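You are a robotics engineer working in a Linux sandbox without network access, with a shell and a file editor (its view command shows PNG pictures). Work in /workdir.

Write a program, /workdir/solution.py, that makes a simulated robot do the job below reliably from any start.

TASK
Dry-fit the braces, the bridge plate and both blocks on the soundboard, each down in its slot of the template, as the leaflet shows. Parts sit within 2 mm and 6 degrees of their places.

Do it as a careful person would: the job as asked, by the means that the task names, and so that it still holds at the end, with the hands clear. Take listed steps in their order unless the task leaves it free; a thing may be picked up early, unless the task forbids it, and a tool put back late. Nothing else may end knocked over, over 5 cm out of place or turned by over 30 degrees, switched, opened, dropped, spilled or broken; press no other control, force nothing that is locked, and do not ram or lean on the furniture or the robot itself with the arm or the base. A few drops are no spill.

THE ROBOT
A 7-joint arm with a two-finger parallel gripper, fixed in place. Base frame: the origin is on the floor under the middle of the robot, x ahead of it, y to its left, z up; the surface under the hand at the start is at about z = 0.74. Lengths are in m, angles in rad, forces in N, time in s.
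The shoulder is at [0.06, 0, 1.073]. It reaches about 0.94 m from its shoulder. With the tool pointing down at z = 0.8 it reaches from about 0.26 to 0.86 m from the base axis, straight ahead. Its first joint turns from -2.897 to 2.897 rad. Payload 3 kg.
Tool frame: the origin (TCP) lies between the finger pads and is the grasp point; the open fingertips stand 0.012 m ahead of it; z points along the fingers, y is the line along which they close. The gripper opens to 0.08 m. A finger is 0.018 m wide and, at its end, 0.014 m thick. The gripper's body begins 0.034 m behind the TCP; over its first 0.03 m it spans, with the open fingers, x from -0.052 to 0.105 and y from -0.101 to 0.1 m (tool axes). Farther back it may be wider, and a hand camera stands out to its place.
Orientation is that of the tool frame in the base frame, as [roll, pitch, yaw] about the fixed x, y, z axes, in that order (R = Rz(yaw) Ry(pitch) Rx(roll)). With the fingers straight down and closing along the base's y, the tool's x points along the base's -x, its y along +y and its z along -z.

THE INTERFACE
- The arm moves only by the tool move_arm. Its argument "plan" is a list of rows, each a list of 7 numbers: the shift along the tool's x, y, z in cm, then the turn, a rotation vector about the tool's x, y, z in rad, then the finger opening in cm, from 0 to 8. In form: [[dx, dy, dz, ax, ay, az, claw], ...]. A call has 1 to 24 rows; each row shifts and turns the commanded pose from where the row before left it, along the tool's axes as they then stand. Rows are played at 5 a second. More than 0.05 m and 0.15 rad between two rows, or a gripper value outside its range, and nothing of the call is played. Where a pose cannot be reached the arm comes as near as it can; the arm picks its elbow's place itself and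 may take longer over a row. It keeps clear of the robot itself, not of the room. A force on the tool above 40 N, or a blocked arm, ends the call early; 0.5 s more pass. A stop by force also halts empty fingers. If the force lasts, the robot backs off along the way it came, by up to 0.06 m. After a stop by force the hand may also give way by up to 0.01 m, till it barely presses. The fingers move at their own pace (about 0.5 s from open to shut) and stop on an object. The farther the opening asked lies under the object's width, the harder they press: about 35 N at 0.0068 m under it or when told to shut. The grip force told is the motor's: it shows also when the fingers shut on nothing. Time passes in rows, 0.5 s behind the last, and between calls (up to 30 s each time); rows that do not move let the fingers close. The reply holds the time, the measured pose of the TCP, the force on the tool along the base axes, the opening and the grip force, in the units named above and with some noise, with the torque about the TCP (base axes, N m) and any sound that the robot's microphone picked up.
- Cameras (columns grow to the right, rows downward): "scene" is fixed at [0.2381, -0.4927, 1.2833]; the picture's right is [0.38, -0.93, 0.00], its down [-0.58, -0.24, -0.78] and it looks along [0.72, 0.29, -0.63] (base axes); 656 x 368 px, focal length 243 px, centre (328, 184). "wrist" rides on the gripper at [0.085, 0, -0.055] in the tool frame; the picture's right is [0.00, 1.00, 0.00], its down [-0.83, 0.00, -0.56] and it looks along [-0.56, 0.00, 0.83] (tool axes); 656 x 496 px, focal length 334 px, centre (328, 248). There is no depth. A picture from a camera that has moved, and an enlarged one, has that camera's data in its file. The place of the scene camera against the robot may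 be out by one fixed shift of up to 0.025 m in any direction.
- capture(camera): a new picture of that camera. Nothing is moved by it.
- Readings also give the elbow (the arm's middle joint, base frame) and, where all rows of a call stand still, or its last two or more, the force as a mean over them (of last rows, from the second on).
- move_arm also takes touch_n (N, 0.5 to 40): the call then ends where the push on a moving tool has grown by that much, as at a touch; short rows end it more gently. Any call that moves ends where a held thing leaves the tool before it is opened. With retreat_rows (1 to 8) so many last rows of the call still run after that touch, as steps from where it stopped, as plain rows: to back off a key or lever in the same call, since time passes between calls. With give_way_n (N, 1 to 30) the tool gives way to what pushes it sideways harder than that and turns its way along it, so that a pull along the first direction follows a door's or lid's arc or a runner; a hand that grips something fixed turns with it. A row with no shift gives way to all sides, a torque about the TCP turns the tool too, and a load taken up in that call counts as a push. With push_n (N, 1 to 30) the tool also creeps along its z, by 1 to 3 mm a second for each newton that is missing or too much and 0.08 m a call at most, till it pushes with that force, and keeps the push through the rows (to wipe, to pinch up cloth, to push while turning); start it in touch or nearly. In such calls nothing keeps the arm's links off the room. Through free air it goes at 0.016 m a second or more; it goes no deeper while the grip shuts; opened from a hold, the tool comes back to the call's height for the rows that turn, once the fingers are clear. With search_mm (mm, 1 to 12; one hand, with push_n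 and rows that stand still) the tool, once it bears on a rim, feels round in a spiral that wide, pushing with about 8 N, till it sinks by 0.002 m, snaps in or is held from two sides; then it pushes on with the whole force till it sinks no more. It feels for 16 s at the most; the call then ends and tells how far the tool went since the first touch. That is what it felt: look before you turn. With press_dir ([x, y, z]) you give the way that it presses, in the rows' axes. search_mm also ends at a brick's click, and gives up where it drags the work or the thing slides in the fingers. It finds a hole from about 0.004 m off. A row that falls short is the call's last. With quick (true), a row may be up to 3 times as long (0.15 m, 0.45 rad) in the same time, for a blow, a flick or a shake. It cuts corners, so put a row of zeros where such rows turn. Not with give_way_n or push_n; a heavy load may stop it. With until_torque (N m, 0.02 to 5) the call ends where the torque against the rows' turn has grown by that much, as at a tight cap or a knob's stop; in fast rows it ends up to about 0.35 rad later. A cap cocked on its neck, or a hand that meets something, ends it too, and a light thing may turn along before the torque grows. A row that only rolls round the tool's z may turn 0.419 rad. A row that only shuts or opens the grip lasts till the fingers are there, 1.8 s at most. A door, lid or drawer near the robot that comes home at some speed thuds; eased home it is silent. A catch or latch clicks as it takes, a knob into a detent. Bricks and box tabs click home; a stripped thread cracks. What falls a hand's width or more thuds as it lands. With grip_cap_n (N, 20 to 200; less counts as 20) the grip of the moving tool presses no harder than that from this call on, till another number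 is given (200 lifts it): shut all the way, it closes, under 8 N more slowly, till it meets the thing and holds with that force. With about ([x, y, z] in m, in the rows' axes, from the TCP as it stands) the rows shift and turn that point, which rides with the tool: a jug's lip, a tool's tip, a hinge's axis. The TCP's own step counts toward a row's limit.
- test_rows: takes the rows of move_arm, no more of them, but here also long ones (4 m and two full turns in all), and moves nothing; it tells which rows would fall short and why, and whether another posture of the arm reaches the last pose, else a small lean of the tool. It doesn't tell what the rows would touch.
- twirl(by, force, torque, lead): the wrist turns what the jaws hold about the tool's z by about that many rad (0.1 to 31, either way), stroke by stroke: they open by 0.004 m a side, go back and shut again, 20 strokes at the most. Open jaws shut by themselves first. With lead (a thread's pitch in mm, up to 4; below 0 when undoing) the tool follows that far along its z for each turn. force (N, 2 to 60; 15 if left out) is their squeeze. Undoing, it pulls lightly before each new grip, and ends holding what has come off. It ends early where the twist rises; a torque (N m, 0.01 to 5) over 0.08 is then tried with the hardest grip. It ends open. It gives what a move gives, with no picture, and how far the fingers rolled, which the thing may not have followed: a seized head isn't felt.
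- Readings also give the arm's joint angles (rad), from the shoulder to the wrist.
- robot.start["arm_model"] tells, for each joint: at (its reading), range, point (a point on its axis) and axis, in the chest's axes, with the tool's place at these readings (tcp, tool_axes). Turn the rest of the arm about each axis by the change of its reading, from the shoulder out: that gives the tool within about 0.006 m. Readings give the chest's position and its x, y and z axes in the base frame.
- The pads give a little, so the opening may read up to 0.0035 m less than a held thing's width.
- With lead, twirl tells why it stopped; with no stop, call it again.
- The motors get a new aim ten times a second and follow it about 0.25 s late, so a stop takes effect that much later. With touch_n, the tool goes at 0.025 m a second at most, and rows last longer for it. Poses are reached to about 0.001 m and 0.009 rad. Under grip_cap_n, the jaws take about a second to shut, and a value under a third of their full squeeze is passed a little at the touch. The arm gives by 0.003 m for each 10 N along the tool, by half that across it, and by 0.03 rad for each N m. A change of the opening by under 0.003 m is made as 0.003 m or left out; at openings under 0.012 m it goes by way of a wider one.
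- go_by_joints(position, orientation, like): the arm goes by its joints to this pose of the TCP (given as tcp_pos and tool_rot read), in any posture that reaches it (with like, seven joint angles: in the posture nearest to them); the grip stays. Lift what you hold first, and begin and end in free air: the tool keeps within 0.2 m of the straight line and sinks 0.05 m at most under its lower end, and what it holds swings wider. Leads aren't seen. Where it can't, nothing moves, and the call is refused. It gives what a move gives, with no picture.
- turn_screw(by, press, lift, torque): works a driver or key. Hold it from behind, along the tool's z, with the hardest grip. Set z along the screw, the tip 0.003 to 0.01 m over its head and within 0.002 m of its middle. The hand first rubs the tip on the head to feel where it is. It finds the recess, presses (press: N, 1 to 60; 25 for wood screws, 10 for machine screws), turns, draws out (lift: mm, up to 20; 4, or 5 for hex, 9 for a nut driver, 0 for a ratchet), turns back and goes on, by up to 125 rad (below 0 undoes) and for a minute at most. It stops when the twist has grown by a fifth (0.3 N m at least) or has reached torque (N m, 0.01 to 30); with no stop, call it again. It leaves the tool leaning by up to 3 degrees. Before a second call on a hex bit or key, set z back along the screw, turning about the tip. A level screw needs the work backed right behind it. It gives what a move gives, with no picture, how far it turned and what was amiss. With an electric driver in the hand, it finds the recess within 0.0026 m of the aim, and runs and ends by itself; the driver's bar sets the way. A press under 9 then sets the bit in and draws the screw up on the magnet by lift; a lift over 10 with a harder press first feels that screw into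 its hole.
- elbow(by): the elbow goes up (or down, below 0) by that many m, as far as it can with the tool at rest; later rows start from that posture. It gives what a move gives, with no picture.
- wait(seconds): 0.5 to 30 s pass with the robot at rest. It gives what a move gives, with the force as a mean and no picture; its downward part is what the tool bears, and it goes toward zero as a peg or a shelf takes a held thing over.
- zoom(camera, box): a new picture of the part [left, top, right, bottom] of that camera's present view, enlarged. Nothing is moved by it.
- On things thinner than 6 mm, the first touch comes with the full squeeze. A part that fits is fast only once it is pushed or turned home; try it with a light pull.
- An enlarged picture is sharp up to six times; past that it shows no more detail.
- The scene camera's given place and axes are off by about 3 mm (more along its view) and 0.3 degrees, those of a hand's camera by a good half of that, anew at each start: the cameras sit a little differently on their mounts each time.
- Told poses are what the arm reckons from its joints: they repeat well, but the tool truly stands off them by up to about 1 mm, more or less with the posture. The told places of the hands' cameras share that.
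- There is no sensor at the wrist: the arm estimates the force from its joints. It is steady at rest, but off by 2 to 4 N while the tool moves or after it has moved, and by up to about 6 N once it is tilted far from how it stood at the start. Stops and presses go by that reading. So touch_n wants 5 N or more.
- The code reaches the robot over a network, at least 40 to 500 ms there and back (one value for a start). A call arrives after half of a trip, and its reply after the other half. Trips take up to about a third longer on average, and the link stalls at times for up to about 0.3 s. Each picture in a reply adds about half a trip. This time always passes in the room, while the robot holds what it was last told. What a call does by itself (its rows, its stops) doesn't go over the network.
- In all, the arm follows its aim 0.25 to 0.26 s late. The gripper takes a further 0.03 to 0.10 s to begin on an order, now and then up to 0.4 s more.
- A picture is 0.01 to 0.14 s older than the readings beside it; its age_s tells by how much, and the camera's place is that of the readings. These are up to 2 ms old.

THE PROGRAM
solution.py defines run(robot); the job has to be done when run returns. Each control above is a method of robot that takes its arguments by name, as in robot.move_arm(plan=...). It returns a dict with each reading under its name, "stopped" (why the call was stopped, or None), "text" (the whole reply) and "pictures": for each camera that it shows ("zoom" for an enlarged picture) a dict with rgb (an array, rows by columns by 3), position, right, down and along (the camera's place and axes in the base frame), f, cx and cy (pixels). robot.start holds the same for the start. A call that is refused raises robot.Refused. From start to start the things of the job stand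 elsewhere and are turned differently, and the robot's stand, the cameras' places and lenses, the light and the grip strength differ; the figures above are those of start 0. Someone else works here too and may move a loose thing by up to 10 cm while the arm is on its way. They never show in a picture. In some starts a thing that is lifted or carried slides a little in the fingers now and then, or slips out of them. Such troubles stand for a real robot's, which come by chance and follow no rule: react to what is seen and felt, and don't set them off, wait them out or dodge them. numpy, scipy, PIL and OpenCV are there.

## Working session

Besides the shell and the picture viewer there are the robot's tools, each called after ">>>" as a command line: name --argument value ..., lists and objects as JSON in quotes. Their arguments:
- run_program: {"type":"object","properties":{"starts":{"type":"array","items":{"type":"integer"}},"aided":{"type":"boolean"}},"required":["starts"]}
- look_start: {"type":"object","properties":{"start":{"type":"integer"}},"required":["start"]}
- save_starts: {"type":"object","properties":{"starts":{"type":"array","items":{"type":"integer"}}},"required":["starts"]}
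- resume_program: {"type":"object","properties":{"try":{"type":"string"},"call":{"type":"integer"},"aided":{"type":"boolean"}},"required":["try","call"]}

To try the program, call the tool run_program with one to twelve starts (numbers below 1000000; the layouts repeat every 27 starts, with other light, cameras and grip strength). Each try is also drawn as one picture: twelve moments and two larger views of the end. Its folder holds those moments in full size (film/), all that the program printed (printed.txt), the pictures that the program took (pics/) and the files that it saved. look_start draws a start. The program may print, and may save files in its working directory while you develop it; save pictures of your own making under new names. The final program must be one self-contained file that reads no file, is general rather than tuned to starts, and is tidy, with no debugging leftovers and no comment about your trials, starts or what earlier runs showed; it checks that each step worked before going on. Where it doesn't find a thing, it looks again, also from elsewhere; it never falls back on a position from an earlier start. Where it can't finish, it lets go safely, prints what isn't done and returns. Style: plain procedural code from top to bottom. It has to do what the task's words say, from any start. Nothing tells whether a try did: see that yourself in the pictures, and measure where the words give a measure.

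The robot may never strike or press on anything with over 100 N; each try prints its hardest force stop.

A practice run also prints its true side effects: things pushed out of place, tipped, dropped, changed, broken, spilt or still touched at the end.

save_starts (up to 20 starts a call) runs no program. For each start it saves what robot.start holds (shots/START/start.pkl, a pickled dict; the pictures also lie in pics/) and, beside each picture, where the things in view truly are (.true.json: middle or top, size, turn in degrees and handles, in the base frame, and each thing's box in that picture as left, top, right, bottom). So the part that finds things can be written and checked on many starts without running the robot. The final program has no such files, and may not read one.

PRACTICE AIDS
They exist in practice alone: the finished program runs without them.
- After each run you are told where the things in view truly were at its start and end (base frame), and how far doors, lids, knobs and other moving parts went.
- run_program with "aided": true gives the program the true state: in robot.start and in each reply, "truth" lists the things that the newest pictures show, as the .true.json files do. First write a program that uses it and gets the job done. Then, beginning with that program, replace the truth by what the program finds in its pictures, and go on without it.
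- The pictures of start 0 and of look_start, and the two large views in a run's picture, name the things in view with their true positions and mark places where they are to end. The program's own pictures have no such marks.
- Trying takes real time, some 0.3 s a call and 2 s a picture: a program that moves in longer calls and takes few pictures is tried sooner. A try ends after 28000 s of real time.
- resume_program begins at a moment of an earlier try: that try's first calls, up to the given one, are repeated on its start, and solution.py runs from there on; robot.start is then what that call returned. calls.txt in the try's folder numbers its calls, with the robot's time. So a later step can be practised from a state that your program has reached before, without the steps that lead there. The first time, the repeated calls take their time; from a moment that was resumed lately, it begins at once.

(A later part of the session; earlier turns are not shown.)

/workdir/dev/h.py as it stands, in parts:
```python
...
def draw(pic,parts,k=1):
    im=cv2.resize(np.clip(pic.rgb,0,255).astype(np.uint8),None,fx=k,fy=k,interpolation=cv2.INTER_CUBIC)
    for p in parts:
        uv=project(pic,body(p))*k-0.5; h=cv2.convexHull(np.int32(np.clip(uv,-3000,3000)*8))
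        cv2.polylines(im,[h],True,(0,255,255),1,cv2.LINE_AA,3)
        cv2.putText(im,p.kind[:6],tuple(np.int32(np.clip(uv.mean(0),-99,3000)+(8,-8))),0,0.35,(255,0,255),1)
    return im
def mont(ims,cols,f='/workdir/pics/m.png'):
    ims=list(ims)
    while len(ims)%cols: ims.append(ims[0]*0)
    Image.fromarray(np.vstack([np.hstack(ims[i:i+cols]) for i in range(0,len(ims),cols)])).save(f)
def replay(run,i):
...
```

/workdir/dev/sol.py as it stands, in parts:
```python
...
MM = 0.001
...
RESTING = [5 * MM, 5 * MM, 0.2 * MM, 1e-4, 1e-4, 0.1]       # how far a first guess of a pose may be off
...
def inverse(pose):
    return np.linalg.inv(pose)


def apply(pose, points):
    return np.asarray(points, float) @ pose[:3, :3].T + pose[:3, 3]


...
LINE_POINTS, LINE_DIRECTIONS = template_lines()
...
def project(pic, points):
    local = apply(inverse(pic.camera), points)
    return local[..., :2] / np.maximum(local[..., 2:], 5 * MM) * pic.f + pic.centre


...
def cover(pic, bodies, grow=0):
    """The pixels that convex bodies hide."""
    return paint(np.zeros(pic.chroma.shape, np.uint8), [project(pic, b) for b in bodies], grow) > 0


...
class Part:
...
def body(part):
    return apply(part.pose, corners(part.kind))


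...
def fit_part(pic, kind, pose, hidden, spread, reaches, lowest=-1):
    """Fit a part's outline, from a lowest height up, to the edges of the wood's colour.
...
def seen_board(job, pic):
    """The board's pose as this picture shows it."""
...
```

```bash
cd /workdir; cat dev/sm.py; python3 dev/sm.py 900 '055_start*'; ls runs/055_start78 runs/055_start78/film
```

```text
"""Compact summary of a try: slots with anything unusual in full, the rest as one figure."""
import sys,re,glob
for run in sys.argv[2:]:
  for d in sorted(glob.glob(f'/workdir/runs/{run}')):
    L=[l.rstrip() for l in open(d+'/log.txt') if not l.startswith(('    #','board','  stray'))]
    L=[l for l in L if not l.startswith('STOP<3: it sank')]
    t=' '.join(L).replace('  pic ','p')
    t=re.sub(r'-0\.0\b','0',t); t=re.sub(r'\b0\.0\b','0',t)
    parts=t.split('slot (')[1:]
    ok=[];print('==',d.split('/')[-1])
    for i,p in enumerate(parts):
        if p.startswith("'end"):
            bad=re.findall(r'seated (\w+\s?\w*) +T\(([^)]*)\)',p)
            bad=sorted({b for b in bad if not re.search(r'z0/[01] t[01]$',b[1].replace('-0','0'))})
            print('  end bad:',bad, p[-12:]); continue
        odd=re.search('TROUBLE|FAILED|no plan|not conf|found|STOP|replanned|CRASH',p) or p.count('feel')>1 or p.count('held')>1
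        m=re.findall(r'seated .*?T\(([^)]*)\) \[[^\]]*\] ([\d.]+) ([\d.]+) ([\d.]+)',p)
        if odd or not m or float(m[-1][1])>1.4 or not re.search(r'z0/[01] t[01]$',m[-1][0].replace('-0','0')):
            print('  %d ('%i+re.sub(r'plan (\w+) \w* ?\w* ?\[([-\d.]+) [^|]*\| ([^\]]*)\]',r'plan \1[\2|\3]',p)[:int(sys.argv[1])])
        else: ok.append(m[-1][1])
    print('  ok',' '.join(ok))
== 055_start54
  13 ('cedar brace', -52, -91, 90) plan cedar[0|-180.0 0 0] 0.39 True p46 p47 held [0.6 -0.5 0 | 0 0 0.1] 0.37 1.00 [0 1] down [0.6 0.4 1.8 | 0 -0.1 -0.1] STOP<3: the force on the tool passed its limit at > feel [-0.3 -0.5 -1. ] p48 seated cedar  T(ceda [1 1] z0/0 t0) [0.3 0.4 0 | 0 0 -0.6] 0.66 0.57 1.00 
  16 ('neck block', 0, -172, 0) plan neck[20.7|-179.6 0 12.6] 5.03 True p56 p57 held [-0.3 0.3 0 | 0 0 -0.4] 0.66 0.92 [1 1] down [-0.9 0.3 -0.5 | 0.3 0.4 0] p58 seated neck b T(neck [1 0] z0/0 t0) [0.6 -1.3 -0.1 | 0 0 0.4] 1.62 0.58 1.00 
  end bad: [('bridge', 'long [ 4 49] z0/10 t0'), ('tail b', 'shor [25 53] z0/-55 t0')] 00 cpu 125 s
  ok 0.36 0.46 0.44 0.45 0.50 0.62 0.53 0.52 0.58 0.29 0.57 0.57 0.54 0.58 0.75 0.34
== 055_start57
  0 ('bridge plate', 0, 77, 0) plan bridge[-48.9|0 156.0 0] 35.80 False p5 plan bridge[0|0 180.0 0] 0.47 True p6 p7 held [-0.4 0.4 0 | 0 0 0] 0.86 1.00 [1 1] down [0 0.2 3.7 | 0.2 -0.1 -0.1] p8 seated bridge T(lowe [ 87 200] z-21/-9 t0) [-0.2 -0.1 0 | 0 0 0] 0.22 0.34 1.00 
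  2 ('upper cross brace', 30.05, 30.05, -135) plan upper[62.3|179.6 0 12.6] 2.72 True p13 not confirmed p14 p15 found cross brace [-1.7 369.4 -20.9 | 0 0 175.0] False p16 plan upper[-40.0|0 180.0 0] 12.63 False p17 plan upper[64.0|-180.0 0 0] 1.79 True p18 p19 held [-0.3 -1.1 0 | 0 0 0.1] 0.62 1.00 [0 1] down [-0.1 0 -0.2 | 0.1 0.1 0] p20 seated upper  T(uppe [0 0] z0/0 t0) [0.7 0.1 0.1 | 0 0 0.2] 0.88 0.49 1.00 
  17 ('tail block', 0, 207, 0) plan tail[1.7|0 -172.0 0] 1.07 True p63 p64 held [-0.1 -0.3 0 | 0 0 0.1] 0.69 1.00 [1 1] down [0.4 -0.2 3.4 | 0 -0.1 0] feel [ 0.8 -3.7 -1.3] p65 seated tail b T(shor [24 53] z0/-55 t0) [-0.5 -0.3 -0.2 | 0 0 0.4] 0.74 0.75 1.00 
  end bad: [('bridge', 'long [ 5 49] z0/10 t0'), ('tail b', 'shor [24 53] z0/-55 t0')] 00 cpu 144 s
  ok 0.57 0.61 0.53 0.52 0.49 0.91 0.57 0.72 0.79 0.63 0.80 0.60 0.68 0.54 0.52
== 055_start60
  0 ('bridge plate', 0, 77, 0) plan bridge[-54.0|0 150.0 0] 33.75 False p5 plan bridge[0|-180.0 0 0] 0.74 True p6 p7 held [0.3 0.6 0 | 0 0 0.1] 0.85 1.00 [1 1] down [-0.3 0.2 3.2 | 0 0.2 0.1] p8 seated bridge T(lowe [-98 210] z-21/-9 t0) [-0.1 0 0 | 0 0 0.1] 0.16 0.34 1.00 
  1 ('lower cross brace', -30.05, 30.05, -45) p9 plan lower[48.0|-180.0 0 0] 1.30 True p10 STOP<4: the held thing left the tool; the commande> TROUBLE 0.00 p11 p12 found cross brace [-97.5 286.5 -21.0 | 0 0 175.2] False p13 plan lower[64.0|-180.0 0 0] 1.50 True p14 p15 held [0.1 -0.5 0 | 0 0 0] 0.64 1.00 [0 1] down [-0.1 -0.2 -0.1 | 0.1 0 -0.1] p16 seated lower  T(lowe [0 1] z0/0 t0) [0.4 0 0 | 0 0 -0.2] 0.61 0.61 0.98 
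  11 ('transverse bar', 0, -122, 0) plan transverse[9.8|-180.0 0 0] 0.24 True p44 STOP<6: the held thing left the tool; the commande> TROUBLE 0.00 p45 p46 found transverse bar [-45.0 270.9 -21.0 | 0 0 177.0] False plan transverse[58.5|-180.0 0 0] 6.42 True p47 TROUBLE 0.00 p48 p49 found transverse bar [-47.7 271.2 -21.0 | 0 0 176.7] False plan transverse[60.2|-179.6 0 12.6] 5.89 True p50 p51 held [-1.6 -0.7 0 | 0 0 0.2] 0.61 0.78 [1 1] down [0.5 -0.1 2.7 | -0.1 0.1 -0.2] feel [ 3.  -0.5 -0.4] p52 seated transv T(tran [-2 -1] z0/0 t0) [-0.4 0.5 0.1 | 0 0 0] 0.70 0.72 1.00 
  13 ('cedar brace', -52, -91, 90) plan cedar[0|0 180.0 0] 0.48 True p56 STOP<4: the held thing left the tool; the commande> TROUBLE 0.00 p57 p58 found cedar brace [-221.7 -385.2 -21.0 | 0 0 5.7] False plan cedar[0|-180.0 0 0] 0.31 True p59 p60 held [-0.4 0.2 0 | 0 0 0.1] 0.37 1.00 [0 1] down [-0.5 0.3 2.5 | -0.4 0.1 -0.2] feel [-0.6 -2.7 -1.5] p61 seated cedar  T(ceda [ 1 -1] z0/0 t0) [-0.4 0.7 0 | 0 0 0.2] 0.87 0.58 1.00 
  16 ('neck block', 0, -172, 0) plan neck[-1.7|0 172.0 0] 1.00 True p68 p69 held [0.2 -0.2 0 | 0 0 0] 0.82 0.95 [1 1] down [0.5 0.4 -0.3 | 0.4 0.1 -0.2] p70 seated neck b T(neck [1 2] z0/0 t0) [-0.7 2.9 0.1 | 0 0 0] 2.95 0.58 1.00 p71 p72 found neck block [-0.5 -172.2 3.0 | -0.2 0 -0.1] True p73 seated neck b T(neck [1 2] z0/0 t0) [-1.1 2.8 0.1 | 0 0 -0.2] 3.14 0.58 1.00 p74 p75 found neck block [-90.6 -360.2 -20.9 | 0 0 134.9] False plan neck[0|-180.0 0 0] 0.26 True p76 STOP<4: the held thing left the tool; the commande> TROUBLE 0.00 p77 p78 found neck block on its side [-53.4 -299.8 -21.0 | 0 0 142.3] False p79 p80 found neck block [-88.5 -359.6 -21.0 | 0 0 134.3] False plan neck[0|0 180.0 0] 0.78 True p81 p82 held [-0.7 0.8 0 | 0 0 0.1] 0.80 0.99 [1 1] down [0.4 0.3 0.6 | 0.2 -0.1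 -0.3] feel [0.8 3.1 0.3] p83 seated neck b T(neck [1 1] z0/0 t180) [-0.2 1.7 0.1 | 0 0 0] 1.71 0.60 1.00 
  17 ('tail block', 0, 207, 0) plan tail[-11.2|0 172.0 0] 1.62 True p84 p85 held [1.0 0.4 0 | 0 0 -0.1] 0.82 1.00 [1 1] down [1.0 0 0.3 | -0.2 -0.3 -0.1] feel [ 1.2 -1.6 -0.9] p86 seated tail b T(shor [-23 -52] z0/-55 t0) [0.4 -0.3 -0.1 | 0 0 -0.1] 0.54 0.75 1.00 
  end bad: [('bridge', 'long [ 6 51] z0/10 t0'), ('neck b', 'neck [1 1] z0/0 t180'), ('tail b', 'shor [-23 -52] z0/-55 t0')] 00 cpu 183 s
  ok 0.71 0.38 0.79 0.44 0.50 0.42 0.67 0.60 0.72 0.61 0.45 0.43
== 055_start61
  0 ('bridge plate', 0, 77, 0) plan bridge[-48.9|0 156.0 0] 36.24 False p5 plan bridge[0|0 180.0 0] 0.74 True p6 p7 held [-0.5 0.5 0 | 0 0 0.1] 0.86 1.00 [1 1] down [-0.4 0.3 4.2 | 0.1 -0.1 -0.2] p8 seated bridge T(lowe [ 28 197] z-21/-9 t0) [-0.4 0 0 | 0 0 -0.1] 0.43 0.34 1.00 
  17 ('tail block', 0, 207, 0) plan tail[20.7|-179.6 0 12.6] 2.30 True p59 p60 held [-0.4 -0.2 0 | 0 0 0.2] 0.68 1.00 [1 1] down [-1.2 -0.1 -0.5 | -0.3 0.2 0.1] p61 seated tail b T(shor [23 53] z0/-55 t0) [-0.3 -0.6 -0.1 | 0 0 0.1] 0.75 0.76 1.00 
  end bad: [('bridge', 'long [ 6 49] z0/10 t0'), ('tail b', 'shor [23 53] z0/-55 t0')] 00 cpu 134 s
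  ok 0.65 0.59 0.59 0.57 0.44 0.52 0.51 0.51 0.42 0.58 0.43 0.69 0.40 0.52 0.42 1.26
== 055_start66
  0 ('bridge plate', 0, 77, 0) plan bridge[-52.9|0 156.0 0] 32.89 False p8 plan bridge[0|0 180.0 0] 0.47 True p9 p10 held [0.8 0.7 0 | 0 0 -0.7] 0.85 1.00 [1 1] down [-0.3 0.6 3.7 | 0.3 0.1 0.2] p11 seated bridge T(lowe [-36 218] z-21/-9 t0) [-0.4 -0.3 0 | 0 0 0] 0.47 0.34 1.00 
  13 ('cedar brace', -52, -91, 90) plan cedar[0|0 180.0 0] 0.44 True p49 STOP<12: the held thing left the tool; the command> TROUBLE 0.00 p50 p51 found cedar brace on its side [-53.2 -152.7 3.0 | 0 0 87.1] True p52 p53 found cedar brace on its side [-59.4 -279.0 -21.0 | 0 0 91.0] False p54 p55 found cedar brace on its side [-84.1 -279.8 -21.0 | 0 0 91.4] False p56 p57 found cedar brace on its side [-80.8 -279.3 -21.0 | 0 0 92.4] False p58 p59 found cedar brace [-87.8 -279.5 -21.0 | 0 0 92.5] False plan cedar[0|-180.0 0 0] 0.36 True p60 p61 held [0.5 0 0 | 0 0 0.1] 0.34 1.00 [0 1] down [1.3 0.5 2.2 | -0.1 0 0.1] feel [ 0.3 -1.9 -0.8] p62 seated cedar  T(ceda [0 0] z0/0 t0) [-0.4 -0.2 0 | 0 0 -0.2] 0.53 0.58 1.00 
  17 ('tail block', 0, 207, 0) plan tail[-20.7|0 172.0 0] 5.98 True p72 p73 held [0.4 -0.3 0 | 0 0 -0.2] 0.80 0.97 [1 1] down [0.8 -0.1 0 | 0.4 -0.2 -0.2] p74 seated tail b T(shor [-24 -53] z0/-55 t0) [0.3 -0.1 -0.1 | 0 0 0.5] 0.55 0.75 1.00 
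  end bad: [('bridge', 'long [ 5 50] z0/10 t0'), ('tail b', 'shor [-24 -53] z0/-55 t0')] 00 cpu 148 s
  ok 0.59 0.64 0.68 0.58 0.47 0.63 0.57 0.54 0.66 0.52 0.76 0.21 0.71 0.54 1.21
== 055_start67
  0 ('bridge plate', 0, 77, 0) plan bridge[-50.0|0 150.0 0] 39.82 False p5 plan bridge[0|0 180.0 0] 0.47 True p6 p7 held [0.2 0.1 0 | 0 0 0] 0.86 1.00 [1 1] down [-0.6 -0.4 4.0 | -0.3 -0.2 0.4] p8 seated bridge T(lowe [121 206] z-21/-9 t0) [0.2 -0.1 0 | 0 0 -0.2] 0.40 0.34 1.00 
  9 ('finger brace', -79.55, 33.59, 45) plan finger[-15.4|0 180.0 0] 1.47 True p34 TROUBLE 0.00 p35 p36 found finger brace [-32.1 -265.6 -21.0 | 0 0 14.9] False plan finger[0|0 180.0 0] 0.08 True p37 p38 held [-2.1 -0.8 0 | 0 0 0.1] 0.41 1.00 [1 0] down [0.4 0.3 3.7 | 0 0 -0.2] feel [-1.  -0.2  0.3] p39 seated finger T(fing [-2  1] z0/0 t0) [-0.3 -0.1 0 | 0 0 1.2] 0.65 0.54 1.00 
  15 ('cedar brace', -57, -153, 0) plan cedar[17.9|0 -148.0 0] 21.37 False p55 TROUBLE 0.00 p56 p57 found cedar brace [74.2 -474.0 -21.0 | 0 0 158.5] False plan cedar[11.6|0 -140.0 0] 21.45 False p58 plan cedar[0|0 180.0 0] 3.02 True p59 p60 held [0.7 -0.3 0 | 0 0 0] 0.43 1.00 [1 1] down [-1.0 0.5 2.2 | -0.1 0.2 0.2] feel [ 2.1 -0.2 -0.8] p61 seated cedar  T(ceda [-1  0] z0/0 t0) [0.3 -0.3 0 | 0 0 0.5] 0.60 0.57 1.00 
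  17 ('tail block', 0, 207, 0) plan tail[-4.9|0 156.0 0] 14.79 False p65 plan tail[0|0 180.0 0] 0.26 True p66 p67 held [0.9 -0.1 0 | 0 0 -0.4] 0.62 1.00 [1 1] down [0.3 -0.2 0.2 | -0.1 0.1 0.1] feel [-4.4 -1.7 -0.6] p68 seated tail b T(tail [-7  0] z0/3 t3) [-4.3 1.4 0 | 0 0 -1.7] 5.06 0.76 0.78 p69 p70 found tail block [-4.1 206.6 3.0 | 0 0 2.1] True p71 seated tail b T(tail [-7  0] z0/3 t3) [-4.4 1.3 0 | 0 0 -1.5] 5.10 0.76 0.79 p72 p73 found tail block [-2.9 359.6 -21.0 | 0 0 0.1] False plan tail[0|-180.0 0 0] 0.00 True p74 p75 held [0.3 0.2 0 | 0 0 -0.2] 0.62 1.00 [1 1] down [-0.2 0.5 0.4 | 0.4 0.1 0.2] feel [-4.3 -0.6 -0.9] p76 seated tail b T(tail [-1  0] z0/0 t0) [-0.4 -0.3 -0.1 | 0 0 0.1] 0.62 0.76 1.00 
  end bad: [('bridge', 'long [ 4 49] z0/10 t0'), ('tail b', 'shor [-25 -53] z0/-55 t0')] 00 cpu 162 s
  ok 0.52 0.68 0.53 0.56 0.51 0.55 0.56 0.65 0.39 0.62 0.74 0.56 0.69 1.04
== 055_start68
  0 ('bridge plate', 0, 77, 0) plan bridge[-48.9|0 156.0 0] 32.45 False p5 plan bridge[0|0 180.0 0] 0.47 True p6 p7 held [-0.5 -0.4 0 | 0 0 -0.6] 0.86 0.99 [1 1] down [-1.1 0 3.9 | 0.1 -0.1 0] p8 seated bridge T(lowe [-41 202] z-21/-9 t0) [-0.4 -0.3 0 | 0 0 -0.2] 0.70 0.34 1.00 
  4 ('short tone bar', -24, 154, 13) plan short[0|-180.0 0 0] 0.13 True p19 TROUBLE 0.00 p20 p21 found short tone bar [-27.2 523.2 -21.0 | 0 0 174.7] False no plan p22 p23 found short tone bar on its side [-27.4 514.9 -21.0 | 0 0 -4.9] False p24 p25 found short tone bar on its side [-27.5 514.3 -21.0 | 0 0 -7.5] False p26 p27 found short tone bar on its side [-27.1 516.0 -21.0 | 0 0 -7.3] False p28 p29 found short tone bar on its side [-27.1 517.1 -21.0 | 0 0 -7.0] False p30 p31 found short tone bar on its side [-27.0 517.1 -21.0 | 0 0 -7.2] False p32 p33 found short tone bar [-25.8 524.1 -20.9 | 0 0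 172.8] False no plan STOP<24: the force on the tool passed its limit at> p34 p35 found short tone bar [18.2 520.3 -20.9 | 0 0 173.2] False no plan p36 p37 found short tone bar [85.5 514.8 -20.9 | 0 0 173.2] False no plan p38 p39 found short tone bar on its side [83.9 508.0 -21.0 | 0 0 -6.5] False
  13 ('cedar brace', -52, -91, 90) plan cedar[0|-180.0 0 0] 0.37 True p73 p74 held [-1.7 -0.3 0 | 0 0 0] 0.32 1.00 [0 1] down [0 0 3.6 | -0.2 0 -0.1] STOP<3: the force on the tool passed its limit at > feel [ 0.7 -1.3 -0.5] p75 seated cedar  T(ceda [0 0] z0/0 t0) [0.2 0.5 0 | 0 0 0] 0.58 0.58 1.00 
  16 ('neck block', 0, -172, 0) plan neck[-9.5|0 180.0 0] 0.74 True p82 STOP<4: the held thing left the tool; the commande> TROUBLE 0.00 p83 p84 found neck block [88.9 -244.6 -21.0 | 0 0 10.2] False plan neck[0|0 180.0 0] 0.06 True p85 p86 held [-0.1 0 0 | 0 0 0.1] 0.80 0.99 [1 1] down [0.1 -0.2 -0.4 | 0 0.1 0] p87 seated neck b T(neck [ 0 -1] z0/0 t0) [-0.2 -0.6 -0.2 | 0 0 0.2] 0.78 0.59 1.00 
  17 ('tail block', 0, 207, 0) plan tail[12.8|0 -164.0 0] 14.52 False p88 plan tail[0|0 180.0 0] 0.26 True p89 p90 held [0.3 0.3 0 | 0 0 0] 0.79 0.99 [1 1] down [-0.4 -0.6 2.2 | -0.2 0.1 0.1] feel [-4.1 -1.6  0.2] p91 seated tail b T(shor [24 54] z0/-55 t0) [0.5 0 -0.1 | 0 0 0.2] 0.59 0.75 1.00 
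  end bad: [('bridge', 'long [ 4 48] z0/10 t0'), ('tail b', 'shor [24 54] z0/-55 t0')] 00 cpu 218 s
  ok 0.61 0.96 0.71 0.55 0.44 0.54 0.43 0.73 0.38 0.64 0.87 0.28 0.78
== 055_start69
  0 ('bridge plate', 0, 77, 0) plan bridge[-40.9|0 156.0 0] 40.49 False p5 plan bridge[0|0 180.0 0] 0.47 True p6 not confirmed plan bridge[0|0 180.0 0] 0.49 True p7 p8 held [-0.6 -0.1 0 | 0 0 -0.1] 0.85 0.98 [1 1] down [-0.1 0 3.3 | -0.4 0.1 -0.1] p9 seated bridge T(lowe [  6 198] z-21/-9 t0) [-0.2 0 0 | 0 0 -0.1] 0.28 0.34 1.00 
  16 ('neck block', 0, -172, 0) plan neck[-20.7|0 172.0 0] 10.40 True p58 p59 held [5.4 0.7 0 | 0 0 1.5] 0.80 0.79 [1 1] TROUBLE 29.60 p60 p61 found neck block [-60.3 -360.6 -20.5 | 0 0 44.7] False plan neck[0|0 180.0 0] 0.26 True p62 p63 held [-0.3 -0.2 0 | 0 0 0.2] 0.80 1.00 [1 1] down [0.6 0.1 0.5 | 0.2 -0.1 -0.1] feel [ 0.9  0.1 -0.2] p64 seated neck b T(neck [1 1] z0/0 t0) [0.3 0.6 -0.2 | 0 0 -0.2] 0.80 0.61 1.00 
  17 ('tail block', 0, 207, 0) plan tail[0|0 180.0 0] 0.26 True p65 p66 held [0 -0.4 0 | 0 0 -0.2] 0.79 1.00 [1 1] down [-0.3 -0.2 2.5 | -0.3 0.3 0.3] feel [-2.4  0.1  0.4] p67 seated tail b T(shor [22 53] z0/-55 t0) [-0.3 0 -0.1 | 0 0 0.2] 0.37 0.76 1.00 
  end bad: [('bridge', 'long [ 7 49] z0/10 t0'), ('tail b', 'shor [22 53] z0/-55 t0')] 00 cpu 155 s
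  ok 0.29 0.47 0.22 0.64 0.51 0.63 0.55 0.42 0.48 0.51 0.79 0.87 0.63 0.68 0.48
== 055_start71
  0 ('bridge plate', 0, 77, 0) plan tail[-9.5|0 180.0 0] 0.66 False p5 plan bridge[-40.9|0 156.0 0] 32.61 False p6 plan bridge[0|0 180.0 0] 0.47 True p7 p8 held [0.4 -0.5 0 | 0 0 -0.1] 0.84 0.98 [1 1] down [0.1 1.3 3.8 | -0.1 0 -0.1] p9 seated bridge T(lowe [ 29 210] z-21/-9 t0) [-0.2 -0.3 0 | 0 0 0] 0.47 0.34 1.00 
  13 ('cedar brace', -52, -91, 90) plan cedar[0|0 180.0 0] 0.46 True p47 p48 held [0.1 0.3 0 | 0 0 0] 0.39 1.00 [1 0] down [-0.2 0.7 1.6 | 0.1 0.1 0.3] STOP<3: the force on the tool passed its limit at > feel [-0.2  1.1 -1.4] p49 seated cedar  T(ceda [ 1 -1] z0/0 t0) [-0.4 0.3 0 | 0 0 0.3] 0.59 0.58 1.00 
  15 ('cedar brace', -57, -153, 0) plan cedar[7.2|-178.2 0 25.1] 14.29 False p53 p54 held [-4.3 0 0 | 0 0 0] 0.22 0.88 [1 1] TROUBLE 8.70 p55 p56 found cedar brace [-62.1 -398.4 -21.0 | 0 0 137.1] False plan cedar[0|-180.0 0 0] 2.75 True p57 p58 held [0.1 0.1 0 | 0 0 0] 0.44 1.00 [1 1] down [-0.9 -0.1 -0.2 | 0.1 0.4 -0.1] p59 seated cedar  T(ceda [-1 -1] z0/0 t0) [0.2 0.3 0 | 0 0 0.2] 0.41 0.58 1.00 
  17 ('tail block', 0, 207, 0) plan tail[0|0 180.0 0] 0.00 True p63 p64 held [-0.1 0.2 0 | 0 0 -0.1] 0.78 1.00 [1 1] down [0.3 -0.2 0 | 0 0 0] p65 seated tail b T(shor [-24 -52] z0/-55 t0) [-0.5 -0.1 -0.1 | 0 0 0.2] 0.60 0.75 1.00 
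  end bad: [('bridge', 'long [ 6 50] z0/10 t0'), ('tail b', 'shor [-24 -52] z0/-55 t0')] 00 cpu 146 s
  ok 0.46 0.64 0.37 0.73 0.27 0.52 0.48 0.48 0.49 0.56 0.70 0.46 0.68 0.37
== 055_start74
  0 ('bridge plate', 0, 77, 0) plan tail[-1.7|0 172.0 0] 0.93 False p5 plan bridge[-52.9|0 156.0 0] 36.11 False p6 plan bridge[0|0 180.0 0] 0.47 True p7 p8 held [0.3 0.5 0 | 0 0 0.1] 0.85 1.00 [1 1] down [-0.5 0.4 3.7 | 0 0.1 0.1] p9 seated bridge T(lowe [-63 211] z-21/-9 t0) [-0.1 -0.2 0 | 0 0 -0.3] 0.71 0.34 1.00 
  3 ('long tone bar', 5, 126, 13) plan long[-4.4|0 180.0 0] 0.16 True p17 STOP<4: the held thing left the tool; the commande> TROUBLE 0.00 p18 p19 found long tone bar [-64.5 421.5 -21.0 | 0 0 4.7] False plan long[4.4|-180.0 0 0] 0.16 True p20 p21 held [0 0.2 0 | 0 0 0] 0.62 1.00 [0 1] down [0.1 -0.2 0.5 | -0.2 0.1 0] feel [-0.9 -0.6 -1.3] p22 seated long t T(long [-1 -1] z0/0 t0) [-0.5 -0.3 0 | 0 0 0] 0.61 0.60 1.00 
  6 ('finger brace', 79.55, 33.59, -45) plan finger[0|-180.0 0 0] 0.14 True p29 STOP<8: the held thing left the tool; the commande> TROUBLE 0.00 plan finger[0|0 180.0 0] 0.46 True p30 p31 held [-1.6 0.2 0 | 0 0 0.1] 0.44 1.00 [1 1] down [0.1 0.2 1.2 | -0.6 0.2 -0.1] feel [-0.8 -0.1  0.8] p32 seated finger T(fing [ 0 -1] z0/0 t0) [-0.3 -0.5 0 | 0 0 -0.1] 0.63 0.55 1.00 
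  10 ('finger brace', -107.83, 61.87, 45) no plan p42 p43 p44 found finger brace on its side [-35.8 -161.2 3.0 | 0 0 -31.6] True STOP<6: the held thing left the tool; the commande> p45 p46 found finger brace [-24.2 -250.7 -21.0 | 0 0 141.9] False plan finger[0|-180.0 0 0] 0.68 True p47 p48 held [-0.4 0 0 | 0 0 0] 0.38 1.00 [0 1] down [0 0 0 | -0.2 0.1 0.1] p49 seated finger T(fing [1 0] z0/0 t0) [0.3 -0.2 0 | 0 0 -0.3] 0.47 0.55 1.00 
  16 ('neck block', 0, -172, 0) plan neck[-1.7|0 172.0 0] 1.53 True p66 p67 held [-0.4 0.2 0 | 0 0 0.4] 0.81 0.67 [1 1] TROUBLE 29.70 p68 p69 found neck block [-59.6 -359.5 -21.0 | 0 0 44.8] False plan neck[0|0 180.0 0] 0.26 True p70 p71 held [-0.6 0.9 0 | 0 0 0] 0.81 0.99 [1 1] down [-0.3 -0.2 0.2 | 0.4 0.2 -0.1] feel [-2.8  0.4  1.3] p72 seated neck b T(neck [ 0 -1] z0/0 t0) [0.4 0.2 -0.1 | 0 0 0.5] 0.69 0.59 1.00 
  17 ('tail block', 0, 207, 0) plan tail[0|0 180.0 0] 0.26 True p73 p74 held [-0.7 0.2 0 | 0 0 -0.1] 0.79 1.00 [1 1] down [-0.4 0.8 2.4 | 0.3 0.1 -0.2] feel [-0.9 -3.4  0.2] p75 seated tail b T(shor [-25 -54] z0/-55 t0) [-0.8 -0.2 0 | 0 0 -0.1] 0.84 0.75 1.00 
  end bad: [('bridge', 'long [ 4 48] z0/10 t0'), ('tail b', 'shor [-25 -54] z0/-55 t0')] 00 cpu 190 s
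  ok 0.39 0.54 0.50 0.67 0.57 0.55 0.27 0.65 0.49 0.51 0.31 0.40
== 055_start78
  0 ('bridge plate', 0, 77, 0) plan bridge[-42.0|0 150.0 0] 46.35 False p5 plan bridge[0|0 180.0 0] 0.21 True p6 not confirmed plan bridge[0|0 180.0 0] 0.21 True p7 p8 held [0 -1.5 0 | 0 0 -0.1] 0.86 0.96 [1 1] down [-0.6 0.3 3.2 | 0.4 -0.2 0] p9 seated bridge T(lowe [ 85 225] z-21/-9 t0) [0.3 0 0 | 0 0 0.2] 0.36 0.34 1.00 
  17 ('tail block', 0, 207, 0) plan tail[-25.0|0 150.0 0] 23.18 False p61 plan tail[0|0 180.0 0] 0.26 True p62 p63 held [0.1 0.1 0 | 0 0 -0.1] 0.63 1.00 [1 1] down [-0.1 -0.1 -0.7 | 0 -0.2 0] p64 seated tail b T(shor [-23 -52] z0/-55 t0) [-0.5 -0.1 0 | 0 0 -0.2] 0.52 0.76 1.00 
  end bad: [('bridge', 'long [ 6 50] z0/10 t0'), ('tail b', 'shor [-23 -52] z0/-55 t0')] 00 cpu 147 s
  ok 0.71 0.62 0.32 0.37 0.65 0.31 0.23 0.29 0.59 0.61 0.68 0.59 0.58 0.57 0.38 0.47
== 055_start85
  0 ('bridge plate', 0, 77, 0) plan bridge[-4.9|176.1 0 37.4] 43.70 False p5 plan bridge[0|-180.0 0 0] 0.21 True p6 p7 held [0.5 0.7 0 | 0 0 0] 0.85 1.00 [1 1] down [-0.2 -0.3 4.1 | 0.1 0.2 0.2] p8 seated bridge T(lowe [ 16 200] z-21/-9 t0) [0.3 -0.5 0 | 0 0 0.1] 0.62 0.34 1.00 
  1 ('lower cross brace', -30.05, 30.05, -45) p9 plan lower[48.0|-180.0 0 0] 1.18 True p10 not confirmed p11 p12 found cross brace [-51.3 280.9 -21.0 | 0 0 3.3] False p13 plan lower[48.0|-180.0 0 0] 1.18 True p14 p15 held [-0.4 -0.5 0 | 0 0 0.2] 0.68 1.00 [0 1] down [-0.7 -0.2 0.1 | 0.1 -0.1 -0.1] feel [-0.8  0.2 -0.8] p16 seated lower  T(lowe [-1 -1] z0/0 t0) [-0.5 -0.4 0.1 | 0 0 -0.1] 0.71 0.52 0.98 
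  10 ('finger brace', -107.83, 61.87, 45) plan finger[7.8|0 -172.0 0] 7.47 True p41 p42 held [0.1 0.2 0 | 0 0 0] 0.49 1.00 [1 0] down [-0.2 -0.1 -0.6 | -0.2 0 -0.1] p43 seated finger T(fing [-3  1] z0/3 t4) [-2.6 -1.1 0 | 0 0 2.9] 3.58 0.55 1.00 p44 p45 found finger brace [-109.4 60.0 3.0 | 0 0 44.8] True p46 seated finger T(fing [-3  1] z0/3 t4) [-2.7 -1.1 0 | 0 0 2.9] 3.66 0.55 1.00 p47 p48 found finger brace [-120.3 320.1 -20.9 | 0 0 44.8] False plan finger[0|0 180.0 0] 0.00 True p49 p50 held [0 0.9 0 | 0 0 -0.1] 0.39 1.00 [1 0] down [0 0.4 0.2 | 0 0.1 0.2] p51 seated finger T(fing [-1  0] z0/0 t0) [-0.4 0.2 0 | 0 0 0] 0.47 0.55 1.00 
  15 ('cedar brace', -57, -153, 0) plan cedar[14.1|0 -148.0 0] 24.03 False p65 replanned p66 plan cedar[0|0 180.0 0] 3.02 True p67 p68 held [-1.3 -0.8 0 | 0 0 0.1] 0.48 1.00 [1 1] down [0.3 -0.1 -0.6 | -0.1 -0.3 0.1] p69 seated cedar  T(ceda [0 0] z0/0 t0) [-0.3 -0.1 0 | 0 0 -0.3] 0.41 0.58 1.00 
  17 ('tail block', 0, 207, 0) plan tail[0|0 180.0 0] 0.26 True p74 p75 held [-0.9 -0.1 0 | 0 0 0] 0.71 0.97 [1 1] down [0.2 0.6 2.4 | -0.1 0.1 0.1] feel [-1.8 -1.  -1.1] p76 seated tail b T(shor [25 53] z0/-55 t0) [0.7 0.1 -0.1 | 0 0 0.2] 0.79 0.75 1.00 
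  end bad: [('bridge', 'long [ 4 50] z0/10 t0'), ('tail b', 'shor [25 53] z0/-55 t0')] 00 cpu 177 s
  ok 0.60 0.67 0.56 0.64 0.47 0.37 0.45 0.64 0.56 0.42 0.74 0.52 0.83
runs/055_start78:
calls.txt
film
film.png
log.pkl
log.txt
pics
printed.txt
solution.py

runs/055_start78/film:
00_0s.png
01_23s.png
02_79s.png
03_110s.png
04_140s.png
05_180s.png
06_264s.png
07_332s.png
08_422s.png
09_532s.png
10_747s.png
11_872s.png
```

```bash
cd /workdir/dev; cat > a.py <<'E'
from h import *
ims=[]
for i in (69,70,72,75,78,80,81,83):
    job,pic=replay('055_start60',i)
    nb=[t for t in job.truth if t['name'].startswith('neck')]
    if not nb: print(i,'none'); continue
    c=np.array(nb[0]['centre']); print(i,{k:v for k,v in nb[0].items() if k not in('box',)})
    u,v=np.int32(np.clip(project(pic,c),(120,120),(656-120,496-120)))
    im=np.clip(pic.rgb[v-120:v+120,u-120:u+120],0,255)
    im=np.uint8(255*(im/255)**0.7)
    ims.append(cv2.resize(im,None,fx=2,fy=2,interpolation=cv2.INTER_CUBIC))
mont(ims,4)
E
python3 a.py
```

```text
69 {'name': 'neck block', 'centre': [0.666, -0.258, 0.815], 'size': [0.03, 0.058, 0.068], 'yaw': -90.0, 'tilt': 0, 'foot_top_z': [0.781, 0.849]}
70 {'name': 'neck block', 'centre': [0.665, -0.256, 0.795], 'size': [0.03, 0.058, 0.068], 'yaw': -90.0, 'tilt': 0, 'foot_top_z': [0.761, 0.829]}
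72 {'name': 'neck block', 'centre': [0.665, -0.256, 0.795], 'size': [0.03, 0.058, 0.068], 'yaw': -90.0, 'tilt': 0, 'foot_top_z': [0.761, 0.829]}
75 {'name': 'neck block', 'centre': [0.575, -0.445, 0.774], 'size': [0.03, 0.058, 0.068], 'yaw': -135.0, 'tilt': 0, 'foot_top_z': [0.74, 0.808]}
78 {'name': 'neck block', 'centre': [0.612, -0.384, 0.755], 'size': [0.03, 0.058, 0.068], 'yaw': 52.0, 'tilt': 90, 'foot_top_z': [0.74, 0.77]}
80 {'name': 'neck block', 'centre': [0.577, -0.445, 0.774], 'size': [0.03, 0.058, 0.068], 'yaw': -136.0, 'tilt': 180, 'foot_top_z': [0.74, 0.808]}
81 {'name': 'neck block', 'centre': [0.577, -0.445, 0.774], 'size': [0.03, 0.058, 0.068], 'yaw': -136.0, 'tilt': 180, 'foot_top_z': [0.74, 0.808]}
83 {'name': 'neck block', 'centre': [0.665, -0.257, 0.795], 'size': [0.03, 0.058, 0.068], 'yaw': 90.0, 'tilt': 180, 'foot_top_z': [0.761, 0.829]}
```

View /workdir/pics/m.png

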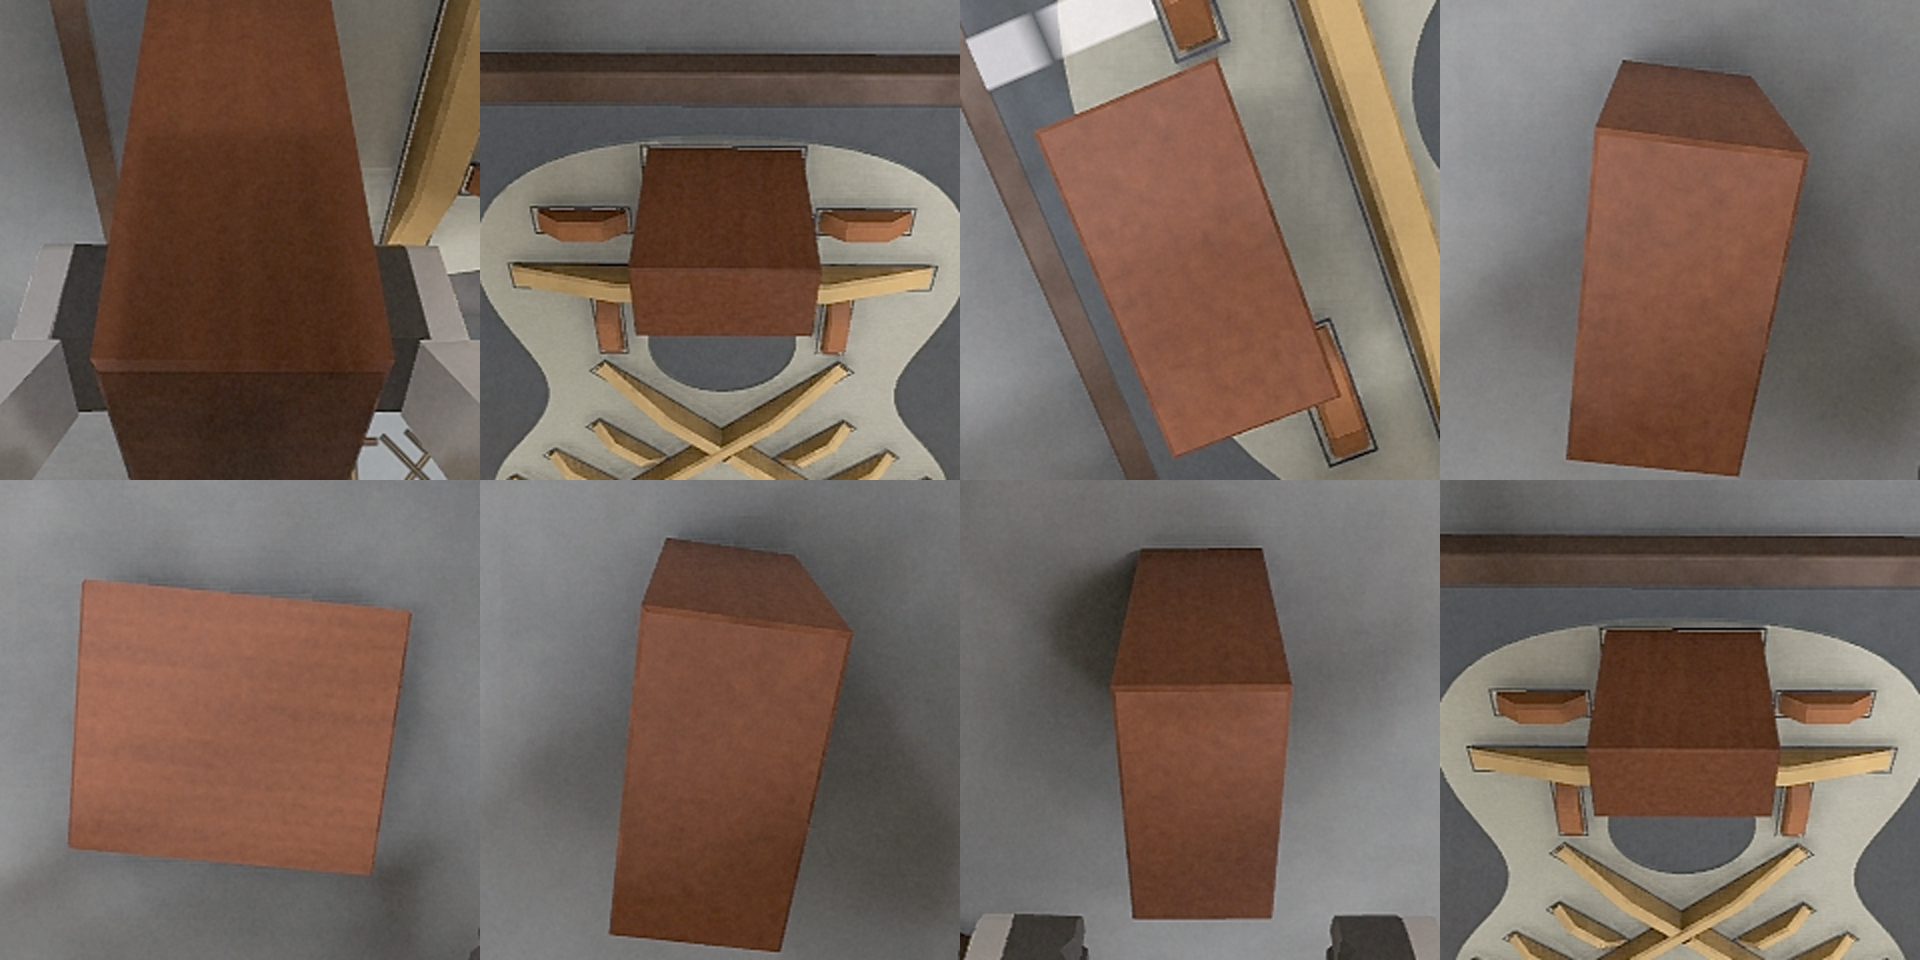

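```bash
cd /workdir; grep -h "seated neck" runs/05[125]_*/log.txt | awk '{ $1="";$2="";$3=""; print }' | head -0; python3 - <<'E'
import glob,re
for name in ('neck','tail'):
  out=[]
  for f in sorted(glob.glob('runs/05[125]_*/log.txt')):
    t=open(f).read().split("slot ('end'")[0]
    for l in t.splitlines():
        if l.startswith('seated '+name):
            m=re.search(r'T\((\w+) \[([^\]]*)\].*\) \[([-\d.]+) ([-\d.]+) ([-\d.]+) .* ([-\d.]+)\] ([\d.]+)',l)
            out.append('%s(%s)%s,%s'%(f.split('start')[1][:2],' '.join(m[2].split()) if m[1]==name else '',m[3],m[4]))
  print(name,' | '.join(out))
E
cd dev; cat > a.py <<'E'
from h import *
job,pic=replay('055_start60',70)
part=[p for p in job.parts if p.kind=='neck block'][0]
b=seen_board(job,pic)
goal=b@inverse(job.board)@part.pose
hidden = cover(pic, [body(p) for p in job.parts if p is not part], 1)
pose, share, agree = fit_part(pic, part.kind, goal, hidden, RESTING, [6 * MM, 4 * MM, 2 * MM, MM], 2.5 * MM)
print((inverse(goal)@pose)[:3,3]*1000, apply(inverse(goal),pic.camera[:3,3])*1000)
k=6
im=draw(pic,[Part(part.kind,goal)],k)
P=project(pic,apply(b,LINE_POINTS))*k
for p in P: cv2.circle(im,tuple(np.int32(np.clip(p,-9,9999))),1,(0,255,0),-1)
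u,v=np.int32(project(pic,apply(goal,(0,0,0.034)))*k)
mont([im[v-420:v+480,u-650:u+650]],1)
E
python3 a.py
```

```text
neck 27(0 1)0.4,0.4 | 28(-2 0)-0.4,-0.3 | 30(0 -1)0.6,-1.0 | 31(0 -1)-0.2,0.5 | 32(0 0)-0.3,-1.3 | 33(0 -1)-0.2,0.5 | 37(0 -1)-0.6,0.5 | 38(-1 0)-0.7,-0.7 | 39(0 0)-0.2,0.1 | 40(0 0)-0.3,-1.1 | 41(0 -2)-0.4,-0.1 | 43(0 -1)-0.1,-1.1 | 44(-1 0)0.1,0.4 | 47(0 0)0.5,-0.7 | 48(0 0)0.8,-0.5 | 49(-1 -1)-0.2,-0.8 | 58(1 0)0.4,0.4 | 54(1 0)0.6,-1.3 | 57(0 0)0.5,0.0 | 60(1 2)-0.7,2.9 | 60(1 2)-1.1,2.8 | 60(1 1)-0.2,1.7 | 61(0 0)0.0,-1.0 | 66(0 0)0.9,-0.7 | 67(2 0)1.0,-0.3 | 68(0 -1)-0.2,-0.6 | 69(1 1)0.3,0.6 | 71(-1 -1)0.3,-0.0 | 74(0 -1)0.4,0.2 | 78(-1 -1)0.3,-0.2 | 85(0 0)0.4,0.4
tail 27()-0.3,0.0 | 28(0 0)-1.0,0.6 | 30()0.0,-0.3 | 31()0.2,-0.1 | 32(-1 0)-0.7,0.6 | 33()-0.4,0.6 | 37(1 -1)0.4,1.0 | 38()0.2,0.0 | 39()-0.5,0.1 | 40()-0.7,0.3 | 41(0 2)-0.3,-0.8 | 43()-0.3,0.5 | 44()-0.5,-0.2 | 47()-0.4,0.9 | 48()-1.1,0.7 | 49()-0.1,0.8 | 58()0.5,-0.1 | 54(1 0)-0.2,0.1 | 57()-0.5,-0.3 | 60()0.4,-0.3 | 61()-0.3,-0.6 | 66()0.3,-0.1 | 67(-7 0)-4.3,1.4 | 67(-7 0)-4.4,1.3 | 67(-1 0)-0.4,-0.3 | 68()0.5,-0.0 | 69()-0.3,-0.0 | 71()-0.5,-0.1 | 74()-0.8,-0.2 | 78()-0.5,-0.1 | 85()0.7,0.1
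board [-0.2 -1.0 -2.5 | -0.1 -0.0 0.0] 27
[-0.7  2.9  0.1] [   0.8 -149.5  215.7]
```

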